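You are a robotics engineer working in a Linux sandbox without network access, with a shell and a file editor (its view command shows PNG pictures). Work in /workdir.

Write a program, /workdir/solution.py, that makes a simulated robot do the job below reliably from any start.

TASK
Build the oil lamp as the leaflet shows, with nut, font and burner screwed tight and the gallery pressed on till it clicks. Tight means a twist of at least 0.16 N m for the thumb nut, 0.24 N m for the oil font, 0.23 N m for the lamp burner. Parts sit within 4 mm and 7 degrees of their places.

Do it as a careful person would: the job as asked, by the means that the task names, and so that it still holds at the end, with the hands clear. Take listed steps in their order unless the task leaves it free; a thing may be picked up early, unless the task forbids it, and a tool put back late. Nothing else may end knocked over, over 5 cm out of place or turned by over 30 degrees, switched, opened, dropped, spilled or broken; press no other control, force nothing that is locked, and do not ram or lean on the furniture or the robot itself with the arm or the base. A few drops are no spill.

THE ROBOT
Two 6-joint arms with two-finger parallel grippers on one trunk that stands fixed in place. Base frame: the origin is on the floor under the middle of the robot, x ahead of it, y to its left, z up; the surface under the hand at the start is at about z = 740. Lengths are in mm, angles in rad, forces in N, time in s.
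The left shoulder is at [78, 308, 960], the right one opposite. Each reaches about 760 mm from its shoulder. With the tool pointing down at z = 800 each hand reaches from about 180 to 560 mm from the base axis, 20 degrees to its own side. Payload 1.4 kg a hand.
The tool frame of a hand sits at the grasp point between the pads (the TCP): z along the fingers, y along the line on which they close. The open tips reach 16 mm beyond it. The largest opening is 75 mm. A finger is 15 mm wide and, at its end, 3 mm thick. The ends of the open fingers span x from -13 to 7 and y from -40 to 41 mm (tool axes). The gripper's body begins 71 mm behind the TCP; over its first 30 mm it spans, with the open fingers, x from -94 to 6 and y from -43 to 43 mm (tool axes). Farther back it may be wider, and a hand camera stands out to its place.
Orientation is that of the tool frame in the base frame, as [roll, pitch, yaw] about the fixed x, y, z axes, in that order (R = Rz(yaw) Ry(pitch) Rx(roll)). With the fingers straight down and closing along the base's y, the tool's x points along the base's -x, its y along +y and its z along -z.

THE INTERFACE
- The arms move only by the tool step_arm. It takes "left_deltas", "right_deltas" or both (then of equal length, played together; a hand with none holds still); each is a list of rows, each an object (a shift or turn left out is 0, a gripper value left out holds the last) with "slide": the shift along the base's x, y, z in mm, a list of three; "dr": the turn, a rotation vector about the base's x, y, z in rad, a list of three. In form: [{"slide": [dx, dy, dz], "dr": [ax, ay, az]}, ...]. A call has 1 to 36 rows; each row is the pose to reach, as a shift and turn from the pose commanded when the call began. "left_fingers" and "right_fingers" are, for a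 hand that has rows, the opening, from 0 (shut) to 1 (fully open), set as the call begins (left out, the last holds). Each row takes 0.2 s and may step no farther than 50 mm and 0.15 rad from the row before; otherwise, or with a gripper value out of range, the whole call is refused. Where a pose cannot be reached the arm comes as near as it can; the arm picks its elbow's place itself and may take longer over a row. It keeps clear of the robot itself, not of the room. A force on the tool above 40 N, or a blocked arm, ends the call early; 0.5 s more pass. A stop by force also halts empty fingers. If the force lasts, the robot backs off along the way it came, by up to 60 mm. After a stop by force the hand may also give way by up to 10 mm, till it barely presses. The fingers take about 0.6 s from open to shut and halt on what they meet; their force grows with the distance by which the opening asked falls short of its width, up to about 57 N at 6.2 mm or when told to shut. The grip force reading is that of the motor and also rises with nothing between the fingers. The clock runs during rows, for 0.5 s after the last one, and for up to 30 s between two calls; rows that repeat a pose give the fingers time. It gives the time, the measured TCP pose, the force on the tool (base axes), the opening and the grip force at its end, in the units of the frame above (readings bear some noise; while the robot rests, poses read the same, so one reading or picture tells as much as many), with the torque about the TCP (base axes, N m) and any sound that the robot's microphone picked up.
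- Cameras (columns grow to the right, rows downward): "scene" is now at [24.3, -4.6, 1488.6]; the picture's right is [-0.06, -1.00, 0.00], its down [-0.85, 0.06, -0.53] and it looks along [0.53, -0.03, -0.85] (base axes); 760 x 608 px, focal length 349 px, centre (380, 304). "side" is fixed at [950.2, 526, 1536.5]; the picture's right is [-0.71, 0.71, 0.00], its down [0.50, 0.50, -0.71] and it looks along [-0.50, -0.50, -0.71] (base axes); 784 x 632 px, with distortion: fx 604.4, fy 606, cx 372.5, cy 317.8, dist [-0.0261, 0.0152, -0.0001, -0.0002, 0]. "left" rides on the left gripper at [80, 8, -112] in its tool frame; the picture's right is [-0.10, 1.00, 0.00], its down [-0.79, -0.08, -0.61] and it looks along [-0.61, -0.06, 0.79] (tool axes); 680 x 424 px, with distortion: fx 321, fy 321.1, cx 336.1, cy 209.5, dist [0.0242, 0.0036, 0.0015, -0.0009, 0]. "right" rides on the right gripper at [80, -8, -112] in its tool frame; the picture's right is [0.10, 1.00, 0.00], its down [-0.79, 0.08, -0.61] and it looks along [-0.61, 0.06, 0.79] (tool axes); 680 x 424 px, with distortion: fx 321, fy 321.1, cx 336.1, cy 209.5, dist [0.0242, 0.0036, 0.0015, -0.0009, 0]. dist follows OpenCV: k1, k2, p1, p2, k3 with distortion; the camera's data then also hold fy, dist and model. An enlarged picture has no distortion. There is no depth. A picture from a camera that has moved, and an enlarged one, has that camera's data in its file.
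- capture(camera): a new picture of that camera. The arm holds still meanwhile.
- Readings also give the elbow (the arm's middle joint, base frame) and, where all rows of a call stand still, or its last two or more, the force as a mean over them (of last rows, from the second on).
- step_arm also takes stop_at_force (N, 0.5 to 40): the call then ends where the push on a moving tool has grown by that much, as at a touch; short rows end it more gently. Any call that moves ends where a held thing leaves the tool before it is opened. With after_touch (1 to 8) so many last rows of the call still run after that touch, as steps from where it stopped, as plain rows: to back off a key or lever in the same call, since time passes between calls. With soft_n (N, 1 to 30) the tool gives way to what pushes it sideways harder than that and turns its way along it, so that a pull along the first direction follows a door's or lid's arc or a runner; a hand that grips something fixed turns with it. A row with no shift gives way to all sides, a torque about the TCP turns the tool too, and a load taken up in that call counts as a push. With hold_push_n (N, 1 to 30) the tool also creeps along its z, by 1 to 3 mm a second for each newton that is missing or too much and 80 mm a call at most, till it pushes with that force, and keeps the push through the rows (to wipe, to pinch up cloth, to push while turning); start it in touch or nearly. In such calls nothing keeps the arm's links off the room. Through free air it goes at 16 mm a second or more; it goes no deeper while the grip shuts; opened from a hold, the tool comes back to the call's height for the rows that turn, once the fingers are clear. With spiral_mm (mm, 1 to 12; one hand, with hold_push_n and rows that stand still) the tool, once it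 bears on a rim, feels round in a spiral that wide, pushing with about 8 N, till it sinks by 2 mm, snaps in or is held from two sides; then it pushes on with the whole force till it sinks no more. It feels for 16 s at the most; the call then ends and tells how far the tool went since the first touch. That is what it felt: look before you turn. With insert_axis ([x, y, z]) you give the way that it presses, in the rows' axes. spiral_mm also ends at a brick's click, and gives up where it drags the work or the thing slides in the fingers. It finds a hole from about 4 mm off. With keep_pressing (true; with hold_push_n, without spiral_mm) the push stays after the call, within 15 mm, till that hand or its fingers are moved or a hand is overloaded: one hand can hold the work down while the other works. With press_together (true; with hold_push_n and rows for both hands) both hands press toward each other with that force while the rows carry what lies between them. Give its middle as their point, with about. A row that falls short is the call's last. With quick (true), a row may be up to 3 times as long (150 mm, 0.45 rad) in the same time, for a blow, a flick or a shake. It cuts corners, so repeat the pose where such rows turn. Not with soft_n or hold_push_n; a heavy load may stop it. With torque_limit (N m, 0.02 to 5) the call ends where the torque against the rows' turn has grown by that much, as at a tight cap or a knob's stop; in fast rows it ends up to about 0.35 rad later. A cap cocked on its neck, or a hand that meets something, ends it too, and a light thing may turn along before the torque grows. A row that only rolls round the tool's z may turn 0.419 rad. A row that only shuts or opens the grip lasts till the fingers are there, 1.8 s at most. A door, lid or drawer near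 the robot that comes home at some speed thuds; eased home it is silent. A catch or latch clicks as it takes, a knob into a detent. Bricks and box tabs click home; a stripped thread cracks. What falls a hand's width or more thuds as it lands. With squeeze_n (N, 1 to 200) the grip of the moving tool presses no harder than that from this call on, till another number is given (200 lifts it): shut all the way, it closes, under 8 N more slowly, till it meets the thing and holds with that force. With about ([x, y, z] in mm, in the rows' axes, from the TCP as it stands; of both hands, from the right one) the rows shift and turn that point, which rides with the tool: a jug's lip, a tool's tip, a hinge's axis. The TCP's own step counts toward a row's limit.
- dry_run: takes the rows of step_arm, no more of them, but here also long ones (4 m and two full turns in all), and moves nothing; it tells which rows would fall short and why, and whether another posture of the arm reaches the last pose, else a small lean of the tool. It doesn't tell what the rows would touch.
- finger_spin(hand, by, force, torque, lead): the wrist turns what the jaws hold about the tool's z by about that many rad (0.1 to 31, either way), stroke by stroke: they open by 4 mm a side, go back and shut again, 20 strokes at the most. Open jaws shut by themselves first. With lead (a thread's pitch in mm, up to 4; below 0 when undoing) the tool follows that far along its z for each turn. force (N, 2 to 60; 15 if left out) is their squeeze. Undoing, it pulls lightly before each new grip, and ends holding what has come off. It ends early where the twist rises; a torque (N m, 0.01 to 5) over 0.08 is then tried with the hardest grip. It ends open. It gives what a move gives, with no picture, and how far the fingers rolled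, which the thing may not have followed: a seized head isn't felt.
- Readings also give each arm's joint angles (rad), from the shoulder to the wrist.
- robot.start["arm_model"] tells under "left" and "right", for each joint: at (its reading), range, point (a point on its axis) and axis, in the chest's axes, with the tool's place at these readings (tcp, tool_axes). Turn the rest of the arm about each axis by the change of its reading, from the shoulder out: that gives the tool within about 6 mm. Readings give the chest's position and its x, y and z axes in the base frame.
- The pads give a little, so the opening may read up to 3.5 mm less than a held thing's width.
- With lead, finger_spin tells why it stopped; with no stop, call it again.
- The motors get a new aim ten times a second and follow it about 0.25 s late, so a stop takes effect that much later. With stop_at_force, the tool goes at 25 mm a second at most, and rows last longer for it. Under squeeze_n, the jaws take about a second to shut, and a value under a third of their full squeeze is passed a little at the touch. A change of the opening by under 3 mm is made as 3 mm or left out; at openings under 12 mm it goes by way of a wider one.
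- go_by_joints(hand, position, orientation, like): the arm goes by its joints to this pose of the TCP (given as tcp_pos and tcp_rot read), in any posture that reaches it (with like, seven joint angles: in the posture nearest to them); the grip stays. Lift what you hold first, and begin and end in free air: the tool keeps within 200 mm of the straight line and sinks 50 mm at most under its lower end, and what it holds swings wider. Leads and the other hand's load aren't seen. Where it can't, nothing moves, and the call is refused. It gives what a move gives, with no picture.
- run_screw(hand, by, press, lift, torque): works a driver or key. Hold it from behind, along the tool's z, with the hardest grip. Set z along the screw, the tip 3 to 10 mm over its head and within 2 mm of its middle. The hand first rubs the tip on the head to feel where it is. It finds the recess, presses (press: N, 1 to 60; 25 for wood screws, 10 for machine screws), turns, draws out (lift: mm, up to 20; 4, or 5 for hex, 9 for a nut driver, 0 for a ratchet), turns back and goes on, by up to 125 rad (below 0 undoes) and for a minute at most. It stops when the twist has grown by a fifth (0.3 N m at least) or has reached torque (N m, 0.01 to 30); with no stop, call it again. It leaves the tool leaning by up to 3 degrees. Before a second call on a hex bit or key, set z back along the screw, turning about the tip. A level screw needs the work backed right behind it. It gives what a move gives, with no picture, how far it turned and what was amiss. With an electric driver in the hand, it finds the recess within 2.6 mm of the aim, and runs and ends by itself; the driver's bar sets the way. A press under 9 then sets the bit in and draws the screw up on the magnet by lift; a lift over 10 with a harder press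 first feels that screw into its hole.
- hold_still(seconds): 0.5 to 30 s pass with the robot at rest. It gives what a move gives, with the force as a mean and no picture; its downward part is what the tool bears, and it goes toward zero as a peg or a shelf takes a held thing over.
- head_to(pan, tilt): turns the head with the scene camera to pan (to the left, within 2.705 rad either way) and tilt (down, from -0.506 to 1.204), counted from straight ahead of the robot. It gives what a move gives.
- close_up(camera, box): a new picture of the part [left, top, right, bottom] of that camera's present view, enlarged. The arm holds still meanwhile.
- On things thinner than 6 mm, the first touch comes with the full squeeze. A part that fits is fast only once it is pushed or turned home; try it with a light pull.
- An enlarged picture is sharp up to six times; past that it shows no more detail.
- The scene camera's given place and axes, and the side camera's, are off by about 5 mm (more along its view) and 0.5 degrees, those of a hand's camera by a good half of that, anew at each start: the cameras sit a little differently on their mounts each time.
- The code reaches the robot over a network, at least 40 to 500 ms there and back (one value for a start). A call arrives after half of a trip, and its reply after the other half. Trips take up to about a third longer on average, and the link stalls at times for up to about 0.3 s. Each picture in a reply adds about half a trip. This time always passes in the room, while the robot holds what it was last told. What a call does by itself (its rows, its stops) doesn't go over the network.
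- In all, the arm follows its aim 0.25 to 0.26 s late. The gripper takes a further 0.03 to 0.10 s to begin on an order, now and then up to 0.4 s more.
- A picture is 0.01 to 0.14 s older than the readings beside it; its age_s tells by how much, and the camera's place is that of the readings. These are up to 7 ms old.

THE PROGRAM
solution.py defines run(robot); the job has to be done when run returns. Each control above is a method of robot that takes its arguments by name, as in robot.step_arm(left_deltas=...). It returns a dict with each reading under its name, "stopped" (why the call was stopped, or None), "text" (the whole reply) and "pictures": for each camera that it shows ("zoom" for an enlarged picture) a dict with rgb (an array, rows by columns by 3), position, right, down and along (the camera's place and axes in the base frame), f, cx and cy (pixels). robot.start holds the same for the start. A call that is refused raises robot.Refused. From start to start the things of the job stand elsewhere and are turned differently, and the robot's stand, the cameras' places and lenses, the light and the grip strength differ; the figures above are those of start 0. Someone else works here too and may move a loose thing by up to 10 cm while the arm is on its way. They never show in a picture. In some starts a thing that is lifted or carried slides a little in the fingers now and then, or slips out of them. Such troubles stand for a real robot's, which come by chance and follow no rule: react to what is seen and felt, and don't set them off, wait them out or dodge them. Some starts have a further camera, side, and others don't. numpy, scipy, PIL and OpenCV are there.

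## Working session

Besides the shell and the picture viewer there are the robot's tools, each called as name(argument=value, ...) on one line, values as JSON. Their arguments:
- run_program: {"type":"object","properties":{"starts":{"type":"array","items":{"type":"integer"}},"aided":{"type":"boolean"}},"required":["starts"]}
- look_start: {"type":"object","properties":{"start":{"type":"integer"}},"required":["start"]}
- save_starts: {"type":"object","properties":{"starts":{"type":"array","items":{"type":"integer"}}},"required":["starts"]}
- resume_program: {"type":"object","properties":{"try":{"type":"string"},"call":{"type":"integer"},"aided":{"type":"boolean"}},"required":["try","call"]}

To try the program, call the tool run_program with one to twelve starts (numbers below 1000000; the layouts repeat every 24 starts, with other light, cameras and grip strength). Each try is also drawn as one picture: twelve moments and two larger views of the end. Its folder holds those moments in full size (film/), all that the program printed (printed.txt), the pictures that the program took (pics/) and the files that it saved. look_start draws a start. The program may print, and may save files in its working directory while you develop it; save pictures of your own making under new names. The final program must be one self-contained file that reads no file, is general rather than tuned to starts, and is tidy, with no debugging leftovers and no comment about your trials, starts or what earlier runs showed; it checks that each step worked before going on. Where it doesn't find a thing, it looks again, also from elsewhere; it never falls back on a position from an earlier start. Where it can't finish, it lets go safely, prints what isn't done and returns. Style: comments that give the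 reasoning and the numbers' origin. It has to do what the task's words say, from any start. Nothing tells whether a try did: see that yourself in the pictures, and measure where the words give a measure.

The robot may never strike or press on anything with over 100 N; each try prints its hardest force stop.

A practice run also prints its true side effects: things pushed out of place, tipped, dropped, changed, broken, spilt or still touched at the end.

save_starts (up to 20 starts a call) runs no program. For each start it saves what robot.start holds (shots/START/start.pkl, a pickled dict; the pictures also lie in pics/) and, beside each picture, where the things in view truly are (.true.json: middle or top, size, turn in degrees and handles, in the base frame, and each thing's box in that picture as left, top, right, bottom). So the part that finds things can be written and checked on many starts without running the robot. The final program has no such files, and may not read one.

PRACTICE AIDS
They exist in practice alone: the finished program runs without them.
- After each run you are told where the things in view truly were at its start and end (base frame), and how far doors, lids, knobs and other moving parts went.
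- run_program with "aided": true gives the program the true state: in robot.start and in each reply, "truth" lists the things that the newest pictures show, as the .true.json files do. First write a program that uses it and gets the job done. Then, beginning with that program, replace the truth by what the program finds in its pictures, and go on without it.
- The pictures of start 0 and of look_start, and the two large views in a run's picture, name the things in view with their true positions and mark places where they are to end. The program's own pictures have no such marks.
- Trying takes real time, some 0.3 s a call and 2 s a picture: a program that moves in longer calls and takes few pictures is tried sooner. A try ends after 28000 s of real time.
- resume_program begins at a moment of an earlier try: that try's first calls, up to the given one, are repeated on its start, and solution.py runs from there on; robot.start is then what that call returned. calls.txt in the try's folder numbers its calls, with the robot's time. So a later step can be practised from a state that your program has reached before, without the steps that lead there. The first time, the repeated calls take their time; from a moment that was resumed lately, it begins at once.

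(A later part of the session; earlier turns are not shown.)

```bash
cd /workdir; wc -l src/*.py; cat build.sh; cat solution.py; ls runs | tail -15
```

```text
   234 src/1_geometry.py
   304 src/2_shapes.py
   163 src/3_vision.py
   277 src/4_world.py
   265 src/5_finder.py
   187 src/6_space.py
   212 src/7_rig.py
   245 src/8_scout.py
   229 src/9_planner.py
   434 src/a_job.py
  2550 total
#!/bin/bash
cd /workdir; cat $(LC_ALL=C ls src/[0-9a-z]_*.py) > lamp.py
import sys; sys.path.insert(0,'/workdir/dev')
import wrap
def run(robot): wrap.go(robot)
030_start54
030_start56
030_start59
031_start1032
031_start1033
031_start1034
031_start1035
031_start1036
031_start1037
031_start1038
031_start1039
031_start1040
031_start1041
031_start1042
031_start1043
```

```bash
cd /workdir; cat src/1_geometry.py src/2_shapes.py
```

```text
"""Builds the oil lamp of the leaflet with the two-armed robot.

The arms are soft and their readings are off by degrees, while the parts fit to a millimetre or
two. So all is done by sight: the outline of each part is matched to the edges in the pictures,
and one Kalman filter keeps the poses of the things together with the errors of the arms and
cameras. One hand works, the other watches from the side.

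The base is first set down midway before the robot, where both arms can reach the top of the
finished lamp. Then each part is fetched, put on, screwed or pressed, and checked. Whatever is
not where it should be is looked for again, and stood upright if it has fallen.

Units are mm, rad, N and N m; a pose is a 4 x 4 matrix.
"""
from collections import namedtuple
from functools import cached_property, partial

import cv2
import numpy as np
from scipy.sparse.csgraph import dijkstra
from scipy.spatial import ConvexHull
from scipy.spatial.distance import cdist
from scipy.spatial.transform import Rotation

DEG = np.pi / 180
TABLE = 740.0
SIDE = {'left': 1, 'right': -1}
OTHER = {'left': 'right', 'right': 'left'}
EYE = np.eye(4)


class Trouble(Exception):
    """A step did not go as planned; the robot has to look again before it goes on."""


# ---------------------------------------------------------------------------- geometry

def rot(vector):
    return cv2.Rodrigues(np.array(vector, float))[0]


def rotvec(R):
    return Rotation.from_matrix(R).as_rotvec()


def axis_turn(k, angle):
    """The rotation about the k-th axis. Like most of what follows, it also takes arrays."""
    R = np.zeros(np.shape(angle) + (3, 3))
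    i, j, c, s = (k + 1) % 3, (k + 2) % 3, np.cos(angle), np.sin(angle)
    R[..., k, k], R[..., i, i], R[..., j, j], R[..., i, j], R[..., j, i] = 1, c, c, -s, s
    return R


rx, ry, rz = [partial(axis_turn, k) for k in range(3)]


def pose(R, p=0):
    T = np.zeros(np.broadcast_shapes(R.shape[:-2], np.shape(p)[:-1]) + (4, 4))
    T[..., :3, :3], T[..., :3, 3], T[..., 3, 3] = R, p, 1
    return T


def shift(p):
    return pose(EYE[:3, :3], p)


def up(dz):
    return shift(np.multiply.outer(dz, EYE[2, :3]))


def spin(angle):
    return pose(rz(angle))


def inv(T):
    return pose(T[:3, :3].T, -T[:3, :3].T @ T[:3, 3])


def apply(T, points):
    return np.asarray(points) @ T[:3, :3].T + T[:3, 3]


def norm(v):
    return np.linalg.norm(v, axis=-1)


def unit(v):
    return v / np.maximum(norm(v), 1e-9)[..., None]


def step_of(x):
    """The pose of a small step x = [turn, shift]."""
    return pose(rot(x[:3]), x[3:])


def nudge(T, x):
    """T turned about its own origin and shifted, both in the outer axes."""
    return pose(rot(x[:3]) @ T[:3, :3], T[:3, 3] + x[3:])


def difference(T, T0):
    """The nudge that takes T0 to T."""
    return np.r_[rotvec(T[:3, :3] @ T0[:3, :3].T), T[:3, 3] - T0[:3, 3]]


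def twists(p, R=EYE[:3, :3]):
    """As columns, the spatial twists of turning about p and of shifting, along the axes R."""
    B = np.zeros((6, 6))
    B[:3, :3] = B[3:, 3:] = R
    B[3:, :3] = np.cross(p, R.T).T
    return B


def yaw_of(T):
    return np.arctan2(T[1, 0], T[0, 0])


def tilt_of(T):
    return np.arccos(np.clip(T[..., 2, 2], -1, 1))


def level(T):
    """T stood upright, with its turn about the vertical kept."""
    return pose(rz(np.arctan2(T[1, 0] - T[0, 1], T[0, 0] + T[1, 1])), T[:3, 3])


def wrap(angle):
    return (angle + np.pi) % (2 * np.pi) - np.pi


def joined(rows, last):
    """The rows with one more column."""
    shape = np.broadcast_shapes(np.shape(rows)[:-1], np.shape(last))
    return np.concatenate([np.broadcast_to(rows, shape + np.shape(rows)[-1:]),
                           np.broadcast_to(last, shape)[..., None]], -1)


def grid(*values):
    """Each combination of the values, as a row."""
    return np.stack(np.meshgrid(*values, indexing='ij'), -1).reshape(-1, len(values))


# ---------------------------------------------------------------------------- the arms' build

# Link lengths and joint ranges as in robot.start['arm_model'], without its idle third joint.
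UPPER_ARM, FOREARM, CRANK, WRIST_LINK = 264.0, np.hypot(245, 60), np.arctan2(60, 245), 74.0
WRIST = np.array([-44.0, 0, -166.3])
LOWEST = np.array([-2.58, -1.536, CRANK + 0.12, -1.536, -1.536, -2.059])
HIGHEST = np.array([2.58, 2.059, 3.054, 1.536, 1.536, 2.059])
# N m per rad, measured as the joints' lag behind their command under known loads.
STIFFNESS = np.array([80.0, 80, 80, 10, 10, 10])


def shoulder(hand):
    return np.array([60.0, 300 * SIDE[hand], 960])


def linkage(hand, q):
    """The tool's pose, and a point on each joint's axis with that axis."""
    pan, lift, elbow, pitch, yaw, roll = np.moveaxis(q, -1, 0)
    Z = rz(pan)
    p1 = shoulder(hand) + 20 * Z[..., 0]
    p2 = p1 + UPPER_ARM * (Z @ ry(lift))[..., 2]
    p3 = p2 + FOREARM * (Z @ ry(lift + elbow - CRANK))[..., 2]
    R3 = Z @ ry(lift + elbow + pitch)
    p4 = p3 + WRIST_LINK * R3[..., 2]
    R = R3 @ rx(yaw) @ rz(roll)
    axes = np.stack([Z[..., 2], Z[..., 1], Z[..., 1], Z[..., 1], R3[..., 0], R[..., 2]], -2)
    return pose(R, p4 - R @ WRIST), np.stack([shoulder(hand) + 0 * p1, p1, p2, p3, p4, p4], -2), axes


def bends(joints, axes):
    """The corners of the arm: the forearm is cranked at the elbow, and a motor juts from the wrist."""
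    run = joints[..., 3, :] - joints[..., 2, :]
    crank = np.sin(CRANK) * (np.sin(CRANK) * run + np.cos(CRANK) * np.cross(run, axes[..., 2, :]))
    corners = joints[..., [1, 2, 2, 3, 4, 4], :]
    corners[..., 2, :] += crank
    corners[..., 5, :] -= 75 * axes[..., 4, :]
    return corners


def forward(hand, q):
    return linkage(hand, q)[0]


def inverse(hand, T):
    """The joint angles of a tool pose, elbow up. If it is too far, the elbow is straight."""
    x, y, z = np.moveaxis(T[..., :3, 3] + T[..., :3, :3] @ WRIST - shoulder(hand), -1, 0)
    pan = np.arctan2(y, x)
    M = rz(-pan) @ T[..., :3, :3]
    pitch = np.arctan2(M[..., 0, 2], M[..., 2, 2]) % (2 * np.pi)
    out, high = np.hypot(x, y) - 20 - WRIST_LINK * np.sin(pitch), z - WRIST_LINK * np.cos(pitch)
    c = np.clip((out ** 2 + high ** 2 - UPPER_ARM ** 2 - FOREARM ** 2) / (2 * UPPER_ARM * FOREARM), -1, 1)
    bend = np.arccos(c)
    lift = np.arctan2(out, high) - np.arctan2(FOREARM * np.sin(bend), UPPER_ARM + FOREARM * c)
    return np.stack([pan, lift, bend + CRANK, pitch - lift - bend - CRANK,
                     np.arcsin(np.clip(-M[..., 1, 2], -1, 1)), np.arctan2(M[..., 1, 0], M[..., 1, 1])], -1)


def in_range(q, margin=0.05):
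    return ((q > LOWEST + margin) & (q < HIGHEST - margin)).all(-1)


def joint_torques(hand, q, force, point):
    """What a force on a point of the tool does to each joint."""
    T, P, A = linkage(hand, q)
    return np.cross(A, apply(T, point) - P) @ force / 1000


def weight_torques(T, P, A):
    """The same for the arm's own weight; rough masses do, as their effect is calibrated."""
    middles = np.vstack([P[0], (P[1:4] + P[2:5]) / 2, P[4], apply(T, [-30, 0, -110])])
    kg = np.array([0, 1.2, 0.9, 0.45, 0.4, 0.8])
    moments = np.array([kg[j:] @ (middles[j:] - P[j]) for j in range(6)])
    return (np.cross(moments, [0, 0, -9.81e-3]) * A).sum(1)


def heading(hand, point):
    d = point[..., :2] - shoulder(hand)[:2]
    return np.arctan2(d[..., 1], d[..., 0])


def distance(hand, point):
    return norm(point[..., :2] - shoulder(hand)[:2])


def lean(azimuth, tilt):
    """The fingers pointing down, tilted toward an azimuth, and closing on a level line."""
    return rz(azimuth) @ ry(np.pi - tilt)


def azimuth_of(tool):
    return np.arctan2(-tool[..., 0, 1], tool[..., 1, 1])


# ---------------------------------------------------------------------------- shapes

class Turned:
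    """A body of revolution. Its profile runs counter-clockwise in (r, z); a third number marks
    a corner that is rounded and shows no line."""

    def __init__(self, profile):
        self.p = np.array([v[:2] for v in profile], float)
        self.sharp = np.array([len(v) == 2 for v in profile])
        self.d = np.roll(self.p, -1, 0) - self.p
        self.n = unit(np.c_[self.d[:, 1], -self.d[:, 0]])
        self.corner_n = unit(self.n + np.roll(self.n, 1, 0))
        self.faces = np.flatnonzero(2 * self.p[:, 0] + self.d[:, 0] > 0)
        self.centre = np.array([0, 0, (self.p[:, 1].max() + self.p[:, 1].min()) / 2])
        self.reach = norm(self.p - self.centre[1:]).max()
        self.points = self.swing(self.p, np.arange(4)[:, None] * np.pi / 2).reshape(-1, 3)

    @staticmethod
    def swing(flat, angle):
        """Profile points or normals, turned about the axis."""
        return np.stack(np.broadcast_arrays(flat[..., 0] * np.cos(angle), flat[..., 0] * np.sin(angle),
                                            flat[..., 1]), -1)

    def along(self, i, spacing):
        count = max(1, round(norm(self.d[i]) / spacing))
        return self.p[i] + (np.arange(count)[:, None] + 0.5) / count * self.d[i]

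    def edges(self, eye, spacing):
        """Points of the lines that show from the eye, with their tangents and surface normals."""
        out = []
        rho, azimuth = np.hypot(eye[0], eye[1]), np.arctan2(eye[1], eye[0])
        for i, (r, z) in enumerate(self.p):
            if r > 0:
                count = max(12, int(2 * np.pi * r / spacing))
                a = (np.arange(count) + 0.5) * 2 * np.pi / count
                toward = np.c_[rho * np.cos(a) - r, np.full(count, eye[2] - z)]
                before, after = toward @ self.n[i - 1] > 0, toward @ self.n[i] > 0
                a = azimuth + a[before | after if self.sharp[i] else before != after]
                out.append((self.swing(self.p[i], a), self.swing(EYE[0, :2], a + np.pi / 2),
                            self.swing(self.corner_n[i], a)))
            nr, nz = self.n[i]
            grazing = nr * r - nz * (eye[2] - z)
            if i in self.faces and abs(grazing) < abs(nr) * rho:
                points = self.along(i, spacing)
                for sign in (1, -1):
                    a = np.full(len(points), azimuth + sign * np.arccos(grazing / (nr * rho)))
                    out.append((self.swing(points, a), self.swing(unit(self.d[i]), a),
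                                self.swing(self.n[i], a)))
        return [np.vstack(column) for column in zip(*out)]

    def hides(self, X, eye):
        """Which of the sight lines from the points X to the eye cut one of its cones."""
        D = eye - X
        p, d, n = self.p[self.faces], self.d[self.faces], self.n[self.faces]
        A, B, C = [(u[:, :2] * v[:, :2]).sum(1)[:, None] for u, v in ((D, D), (X, D), (X, X))]
        e, g, m = (n * p).sum(1) - n[:, 1] * X[:, 2:], -n[:, 1] * D[:, 2:], n[:, 0] ** 2
        a, b, c = m * A - g * g, m * B - e * g, m * C - e * e
        square = np.where(m < 1e-9, 0, b * b - a * c)
        hit = np.zeros(len(X), bool)
        for sign in (1, -1):
            t = (sign * np.sqrt(np.abs(square)) - b) / np.where(np.abs(a) < 1e-9, 1e-9, a)
            r = np.sqrt(np.abs(A * t * t + 2 * B * t + C)) - p[:, 0]
            z = X[:, 2:] + t * D[:, 2:] - p[:, 1]
            share = (r * d[:, 0] + z * d[:, 1]) / (d * d).sum(1)
            hit |= ((square >= 0) & (t > 0) & (t < 1) & (share >= 0) & (share <= 1)
                    & (np.abs(r * n[:, 0] + z * n[:, 1]) < 0.05)).any(1)
        return hit

    def skin(self, spacing):
        """Points all over the surface, with their normals."""
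        out = []
        for i in self.faces:
            for point in self.along(i, spacing):
                a = np.linspace(0, 2 * np.pi, max(4, int(2 * np.pi * point[0] / spacing)), False)
                out.append(np.c_[self.swing(point, a + i), self.swing(self.n[i], a + i)])
        return np.vstack(out)

    @cached_property
    def distances(self):
        """The distance to it over (r, z) in half millimetres; z begins 80 mm below its foot."""
        outside = np.ones((680, 300), np.uint8)
        cv2.fillPoly(outside, [np.round((self.p + [0, 80]) * 32).astype(np.int32)], 0, shift=4)
        return cv2.distanceTransform(outside, cv2.DIST_L2, cv2.DIST_MASK_PRECISE) / 2

    def gap(self, X):
        return self.distances[(2 * X[:, 2] + 160.5).clip(0, 679).astype(int),
                              (2 * np.hypot(X[:, 0], X[:, 1]) + 0.5).clip(0, 299).astype(int)]


class Convex:
    """The convex body round some points."""

    def __init__(self, points):
        self.points = np.array(points, float)
        self.planes = ConvexHull(self.points).equations
        self.centre = (self.points.min(0) + self.points.max(0)) / 2
        self.reach = norm(self.points - self.centre).max()

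    def hides(self, X, eye):
        height = X @ self.planes[:, :3].T + self.planes[:, 3]
        rate = (eye - X) @ self.planes[:, :3].T
        t = -height / np.where(np.abs(rate) < 1e-9, 1e-9, rate)
        return np.where(rate < 0, t, 0).max(1).clip(0) < np.where(rate > 0, t, 1).min(1).clip(None, 1)


class Box(Convex):
    """A box round the origin; core holds its half sides."""

    def __init__(self, *sides):
        self.core = np.array(sides) / 2
        super().__init__((np.array(list(np.ndindex(2, 2, 2))) * 2 - 1) * self.core)

    def along(self, k, spacing):
        count = max(1, round(2 * self.core[k] / spacing))
        return ((np.arange(count) + 0.5) * 2 / count - 1) * self.core[k]

    def edges(self, eye, spacing):
        out = []
        for k in range(3):
            axis, run = EYE[k, :3], self.along(k, spacing)[:, None]
            for corner in self.points[self.points[:, k] > 0] * (1 - axis):
                out.append((corner + run * axis, 0 * run + axis, 0 * run + unit(np.sign(corner))))
        return [np.vstack(column) for column in zip(*out)]

    def skin(self, spacing):
        out = []
        for k in range(3):
            face = np.insert(grid(*[self.along(j, spacing) for j in range(3) if j != k]), k, 0, 1)
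            out += [np.c_[face + side * self.core, 0 * face + side] for side in (EYE[k, :3], -EYE[k, :3])]
        return np.vstack(out)

    def gap(self, X):
        return norm((np.abs(X) - self.core).clip(0))


def turned(*profile):
    return Turned(profile), EYE


def slab(depth, width, height, T=EYE):
    return Box(depth, width, height), T @ up(height / 2)


def bar(start, end, radius, azimuth=0.0):
    """A round bar between two points (r, z) of the half plane at an azimuth."""
    d = np.subtract(end, start)
    shape = Turned([(0, 0), (radius, 0), (radius, norm(d)), (0, norm(d))])
    return shape, spin(azimuth) @ pose(ry(np.arctan2(*d)), [start[0], 0, start[1]])


class Grip:
    """Where the pads close: at a height on the part, over a width, so deep along the tool's z,
    and on its axis or on a wall that far out."""

    def __init__(self, height, width, depth, out=0.0):
        self.height, self.width, self.out = height, width, out
        self.point = np.array([1.0, 0, depth])      # the pads' middle lies at x = 1
        self.opening = min(75, width + 16)

    def tool(self, T, azimuth, tilt):
        """The tool's pose that takes a part at T."""
        R = lean(azimuth, tilt)
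        return pose(R, apply(T, [0, 0, self.height]) + self.out * R[..., 1] - R @ self.point)


class Part:
    """A thing's shape and how to handle it. Its frame has z along its axis, from its foot.

    seat is the height of its foot over the table in the finished lamp, mouth the height at
    which it begins to go on. A part with a twist is screwed down the last mm, its thread.
    period is the turn after which it looks the same, 0 if it is round. A search turns it in
    steps of turn_step, which is finer for faint edges and for the plate's close pairs of edges.
    """

    def __init__(self, pieces, colours, grips=(), seat=0.0, mouth=168.0, kg=0.0, squeeze=200,
                 thread=0.0, twist=0.0, period=0.0, reversible=False, glass=False, turn_step=0.13):
        self.pieces, self.colours, self.grips = pieces, colours.split(), grips
        # Sight puts a part on the lamp 1.4 to 3 mm above its true height, and all goes by sight.
        self.seat, self.mouth = seat and seat + 2, mouth + 2
        self.rest, self.twist, self.kg, self.squeeze = self.seat + thread, twist, kg, squeeze
        self.period, self.reversible, self.glass = period, reversible, glass
        self.turn_step = turn_step
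        self.body = [(shape, P) for shape, P in pieces if P[2, 2] > 0.8]
        self.trim = [(shape, P) for shape, P in pieces if P[2, 2] <= 0.8]       # spokes, knob
        corners = np.vstack([apply(P, shape.points) for shape, P in pieces])
        self.height, self.radius = corners[:, 2].max(), norm(corners[:, :2]).max()
        self.middle = np.array([0, 0, self.height / 2])
        self.reach = norm(corners - self.middle).max()
        self.spacing = np.clip(self.reach / 6, 3, 10)
        self.skin = self.surface(self.spacing)
        # The centre of mass, as an integral over the surface (Gauss), and its height over the
        # table for each degree of tilt: the part comes to rest in the dips of that curve.
        z, nz = self.surface(self.spacing / 3)[:, [2, 5]].T
        self.mass_centre = np.array([0, 0, (z * z * nz).sum() / (2 * z * nz).sum()])
        rim = np.vstack([apply(P, shape.points) for shape, P in self.body]) - self.mass_centre
        tilts = np.arange(181)[:, None] * DEG
        self.rise = (norm(rim[:, :2]) * np.sin(tilts) - rim[:, 2] * np.cos(tilts)).max(1)

    def surface(self, spacing):
        skins = [(shape.skin(spacing), P) for shape, P in self.pieces]
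        return np.vstack([np.c_[apply(P, s[:, :3]), s[:, 3:] @ P[:3, :3].T] for s, P in skins])

    def resting_tilt(self, tilt, rocking=2):
        """The tilt at which it comes to rest when it is let go at a tilt, if it rocks by so
        many degrees on the way."""
        k = round(tilt / DEG)
        while True:
            lower = min(range(max(0, k - rocking), min(180, k + rocking) + 1), key=lambda j: self.rise[j])
            if self.rise[lower] >= self.rise[k]:
                return k * DEG
            k = lower

    def lying(self, R, xy=(0, 0), floor=TABLE):
        """Its pose when it is turned by R and touches the floor, its centre of mass over xy."""
        height = np.interp(tilt_of(R) / DEG, np.arange(181), self.rise)
        return pose(R, joined(xy, floor + height) - R @ self.mass_centre)


def wall_grips(height, thickness, depth, radius):
    return [Grip(height, thickness, depth, side * radius) for side in (1, -1)]


# The profiles were measured in close pictures from several sides, the seats and mouths on the
# built lamp, the weights from the arm's sag. The parts stand in the leaflet's order. Low parts
# are held by the fingers' last 6 mm, to keep the tips off what lies below.
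PARTS = {
    'base': Part([slab(130, 130, 20), turned((0, 20), (4, 20), (4, 167.7, 0), (2.8, 169.7), (0, 169.7))],
                 'green brass', [Grip(135, 8, 0)], kg=0.8, period=np.pi / 2, turn_step=0.05),
    'dome': Part([turned((4.5, 0), (28, 0), (28, 8.8), (20.2, 16), (11, 19.5, 0), (4.5, 20))],
                 'brass', [Grip(7.5, 56, 10.5)], seat=20, squeeze=30),
    'black ring': Part([turned((4.5, 0), (10, 0, 0), (17, 2), (17, 12), (10, 14, 0), (4.5, 14))],
                       'dark', [Grip(8, 34, 10.5)], seat=40, squeeze=30, reversible=True),
    'stem': Part([turned((4.5, 0), (13.4, 0), (19.9, 7.1, 0), (19.9, 17.8, 0), (11.5, 32.2, 0),
                         (13.1, 38), (4.5, 38))],
                 'pale', [Grip(13, 40, 7)], seat=54, squeeze=30),
    'brass ring': Part([turned((4.5, 0), (8, 0, 0), (14, 2), (14, 10), (8, 12, 0), (4.5, 12))],
                       'brass', [Grip(7.5, 28, 10.5)], seat=92, squeeze=30, reversible=True),
    'bead': Part([turned((4.5, 0), (12.1, 0), (18.7, 6.2), (18.7, 17.8), (12.1, 24), (4.5, 24))],
                 'green', [Grip(12, 37.4, 8)], seat=104, squeeze=30, reversible=True),
    'cup': Part([turned((4.5, 0), (13, 0), (25, 6.7), (25, 14.1), (4.5, 14.1))],
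                'brass', [Grip(10, 50, 10)], seat=128, squeeze=30),
    'nut': Part([turned((4.4, 0), (14, 0), (14, 12), (4.4, 12))],
                'pale blue', [Grip(7.5, 28, 10.5)], seat=143, thread=7, twist=0.16, reversible=True),
    'font': Part([turned((0, 0), (17.3, 0), (17.3, 5), (30.8, 13.2, 0), (33.2, 17.4, 0), (36, 27.4),
                         (33.2, 36.8, 0), (30.6, 42.8, 0), (21.4, 50, 0), (13.5, 50), (13.5, 71),
                         (12.6, 72), (9.4, 72), (9.4, 60), (0, 60))],
                 'pale brass', [Grip(62, 27, 8)], seat=156, thread=4, twist=0.24, kg=0.3),
    'holder': Part([turned((14.2, 0), (21.2, 0), (21.2, 11.8), (14.2, 11.8)),
                    turned((52.2, 15.2), (62.8, 15.2), (62.8, 25.7), (61.1, 25.7), (58.8, 17.7),
                           (52.2, 17.7))]
                   + [bar(*ends, 1.5, (45 + 90 * k) * DEG) for k in range(4)
                      for ends in (((21, 6), (39, 6)), ((39, 6), (53, 15)))],
                   'brass', [Grip(8, 42.4, 10.5)] + wall_grips(22.5, 3, 12.5, 61.5),
                   seat=206, mouth=228, period=np.pi / 2),
    'burner': Part([turned((0, 0), (19.7, 0), (19.7, 16.2), (6, 16.2), (6, 39), (5.3, 41.5),
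                           (4.1, 41.5), (4.1, 20), (0, 20)),
                    bar((19.7, 10), (29.5, 10), 1.3), bar((29.5, 10), (32.3, 10), 5.2)],
                   'brass', [Grip(10, 39.4, 9)], seat=218, mouth=228, thread=4, twist=0.23, period=2 * np.pi),
    'wick': Part([turned((6.5, 0), (9.1, 0), (9.1, 24), (6.5, 24))],
                 'pale', [Grip(16, 18.2, 9)], seat=234, mouth=259.5, squeeze=8, reversible=True),
    'gallery': Part([turned((10, 0), (24.2, 0), (24.2, 22), (22.6, 22), (22.6, 8), (10, 8))],
                    'copper', [Grip(14, 48.4, 8)], seat=234, mouth=258, squeeze=30),
    'spreader': Part([turned((0, 0), (2.7, 0), (2.7, 13.3), (7, 13.3), (7, 25.5), (9.1, 25.5),
                             (9.1, 27.5), (0, 27.5))],
                     'pale blue', [Grip(25, 18.2, 9)], seat=245, mouth=259.5, squeeze=15),
    'chimney': Part([turned((17.7, 0), (19.7, 0), (19.7, 14, 0), (22.5, 26, 0), (22.5, 34.5, 0),
                            (15.9, 57, 0), (15.9, 112.2), (13.8, 112.2), (13.8, 57, 0), (17.7, 14, 0))],
                    'pale blue', [Grip(90, 31.8, 0)], seat=242, mouth=256, squeeze=30, glass=True, turn_step=0.07),
    'shade': Part([turned((54, 0), (57.2, 0), (57.2, 11.3), (52.4, 32.1, 0), (41.2, 51.3, 0),
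                          (29.1, 61), (29.1, 76), (25.9, 76), (25.9, 58), (54, 11.3, 0))],
                  'pale', [Grip(69, 58.2, 9)] + wall_grips(6, 3.2, 9, 55.6), seat=224, mouth=231.7),
    'crown': Part([turned((22.1, 0), (24.5, 0), (24.5, 7), (29.8, 7), (29.8, 19), (27.3, 19))],
                  'brass', [Grip(14.5, 59.6, 10.5)], seat=293, mouth=300, squeeze=30),
    'block': Part([slab(50, 50, 20)], 'wood', period=np.pi / 2),
    'leaflet': Part([slab(4, 424, 303, pose(ry(31 * DEG)))], 'pale', period=2 * np.pi),
}
ORDER = [name for name, part in PARTS.items() if part.seat]

# The gripper, from the task's figures and its own camera's pictures: (z, thickness, back edge)
# along a finger, whose front edge runs at x = 7.
FINGER_SECTIONS = np.array([(-62, 25, -62), (-18, 11, -30), (16, 3.5, -5)])
TIPS = np.array([7.0, 0, 16])       # where leaning fingertips touch
FINGER = Convex([(x, y, z) for z, thick, back in FINGER_SECTIONS for x in (7, back) for y in (0, thick)])
SLIDE = Convex(grid([-95, -40], [0, 25], [-62, -46]))
PALM = Convex([(x, y, z) for x in (-94, 6) for y in (-43, 43) for z in (-62, -88)])
MOTOR = Turned([(0, 0), (29, 0), (29, 100), (0, 100)])
# What the links may hide, taken generously; the elbow has a wide bracket.
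LINKS = [Turned([(0, -0.8 * r), (r, -0.8 * r), (r, length + 0.8 * r), (0, length + 0.8 * r)])
         for length, r in ((UPPER_ARM, 62), (60, 62), (245, 44), (WRIST_LINK, 40), (75, 36))]
CAMERA = Convex(np.vstack([grid([0], [-8, 8], [-97, -113]), grid([68, 108], [-24, 24], [-102, -142])]))


def hand_pieces(width):
    sides = [np.diag([1.0, side, 1, 1]) @ shift([0, width / 2, 0]) for side in (1, -1)]
    return [(PALM, EYE), (MOTOR, shift([-44, 0, -190]))] + [(shape, T) for shape in (FINGER, SLIDE) for T in sides]


def arm_pieces(hand, q):
    _, joints, axes = linkage(hand, q)
    corners = bends(joints, axes)
    return [(link, pose(np.c_[np.cross(axes[1], run), axes[1], run], start))
            for link, run, start in zip(LINKS, unit(np.diff(corners, axis=0)), corners)]
```

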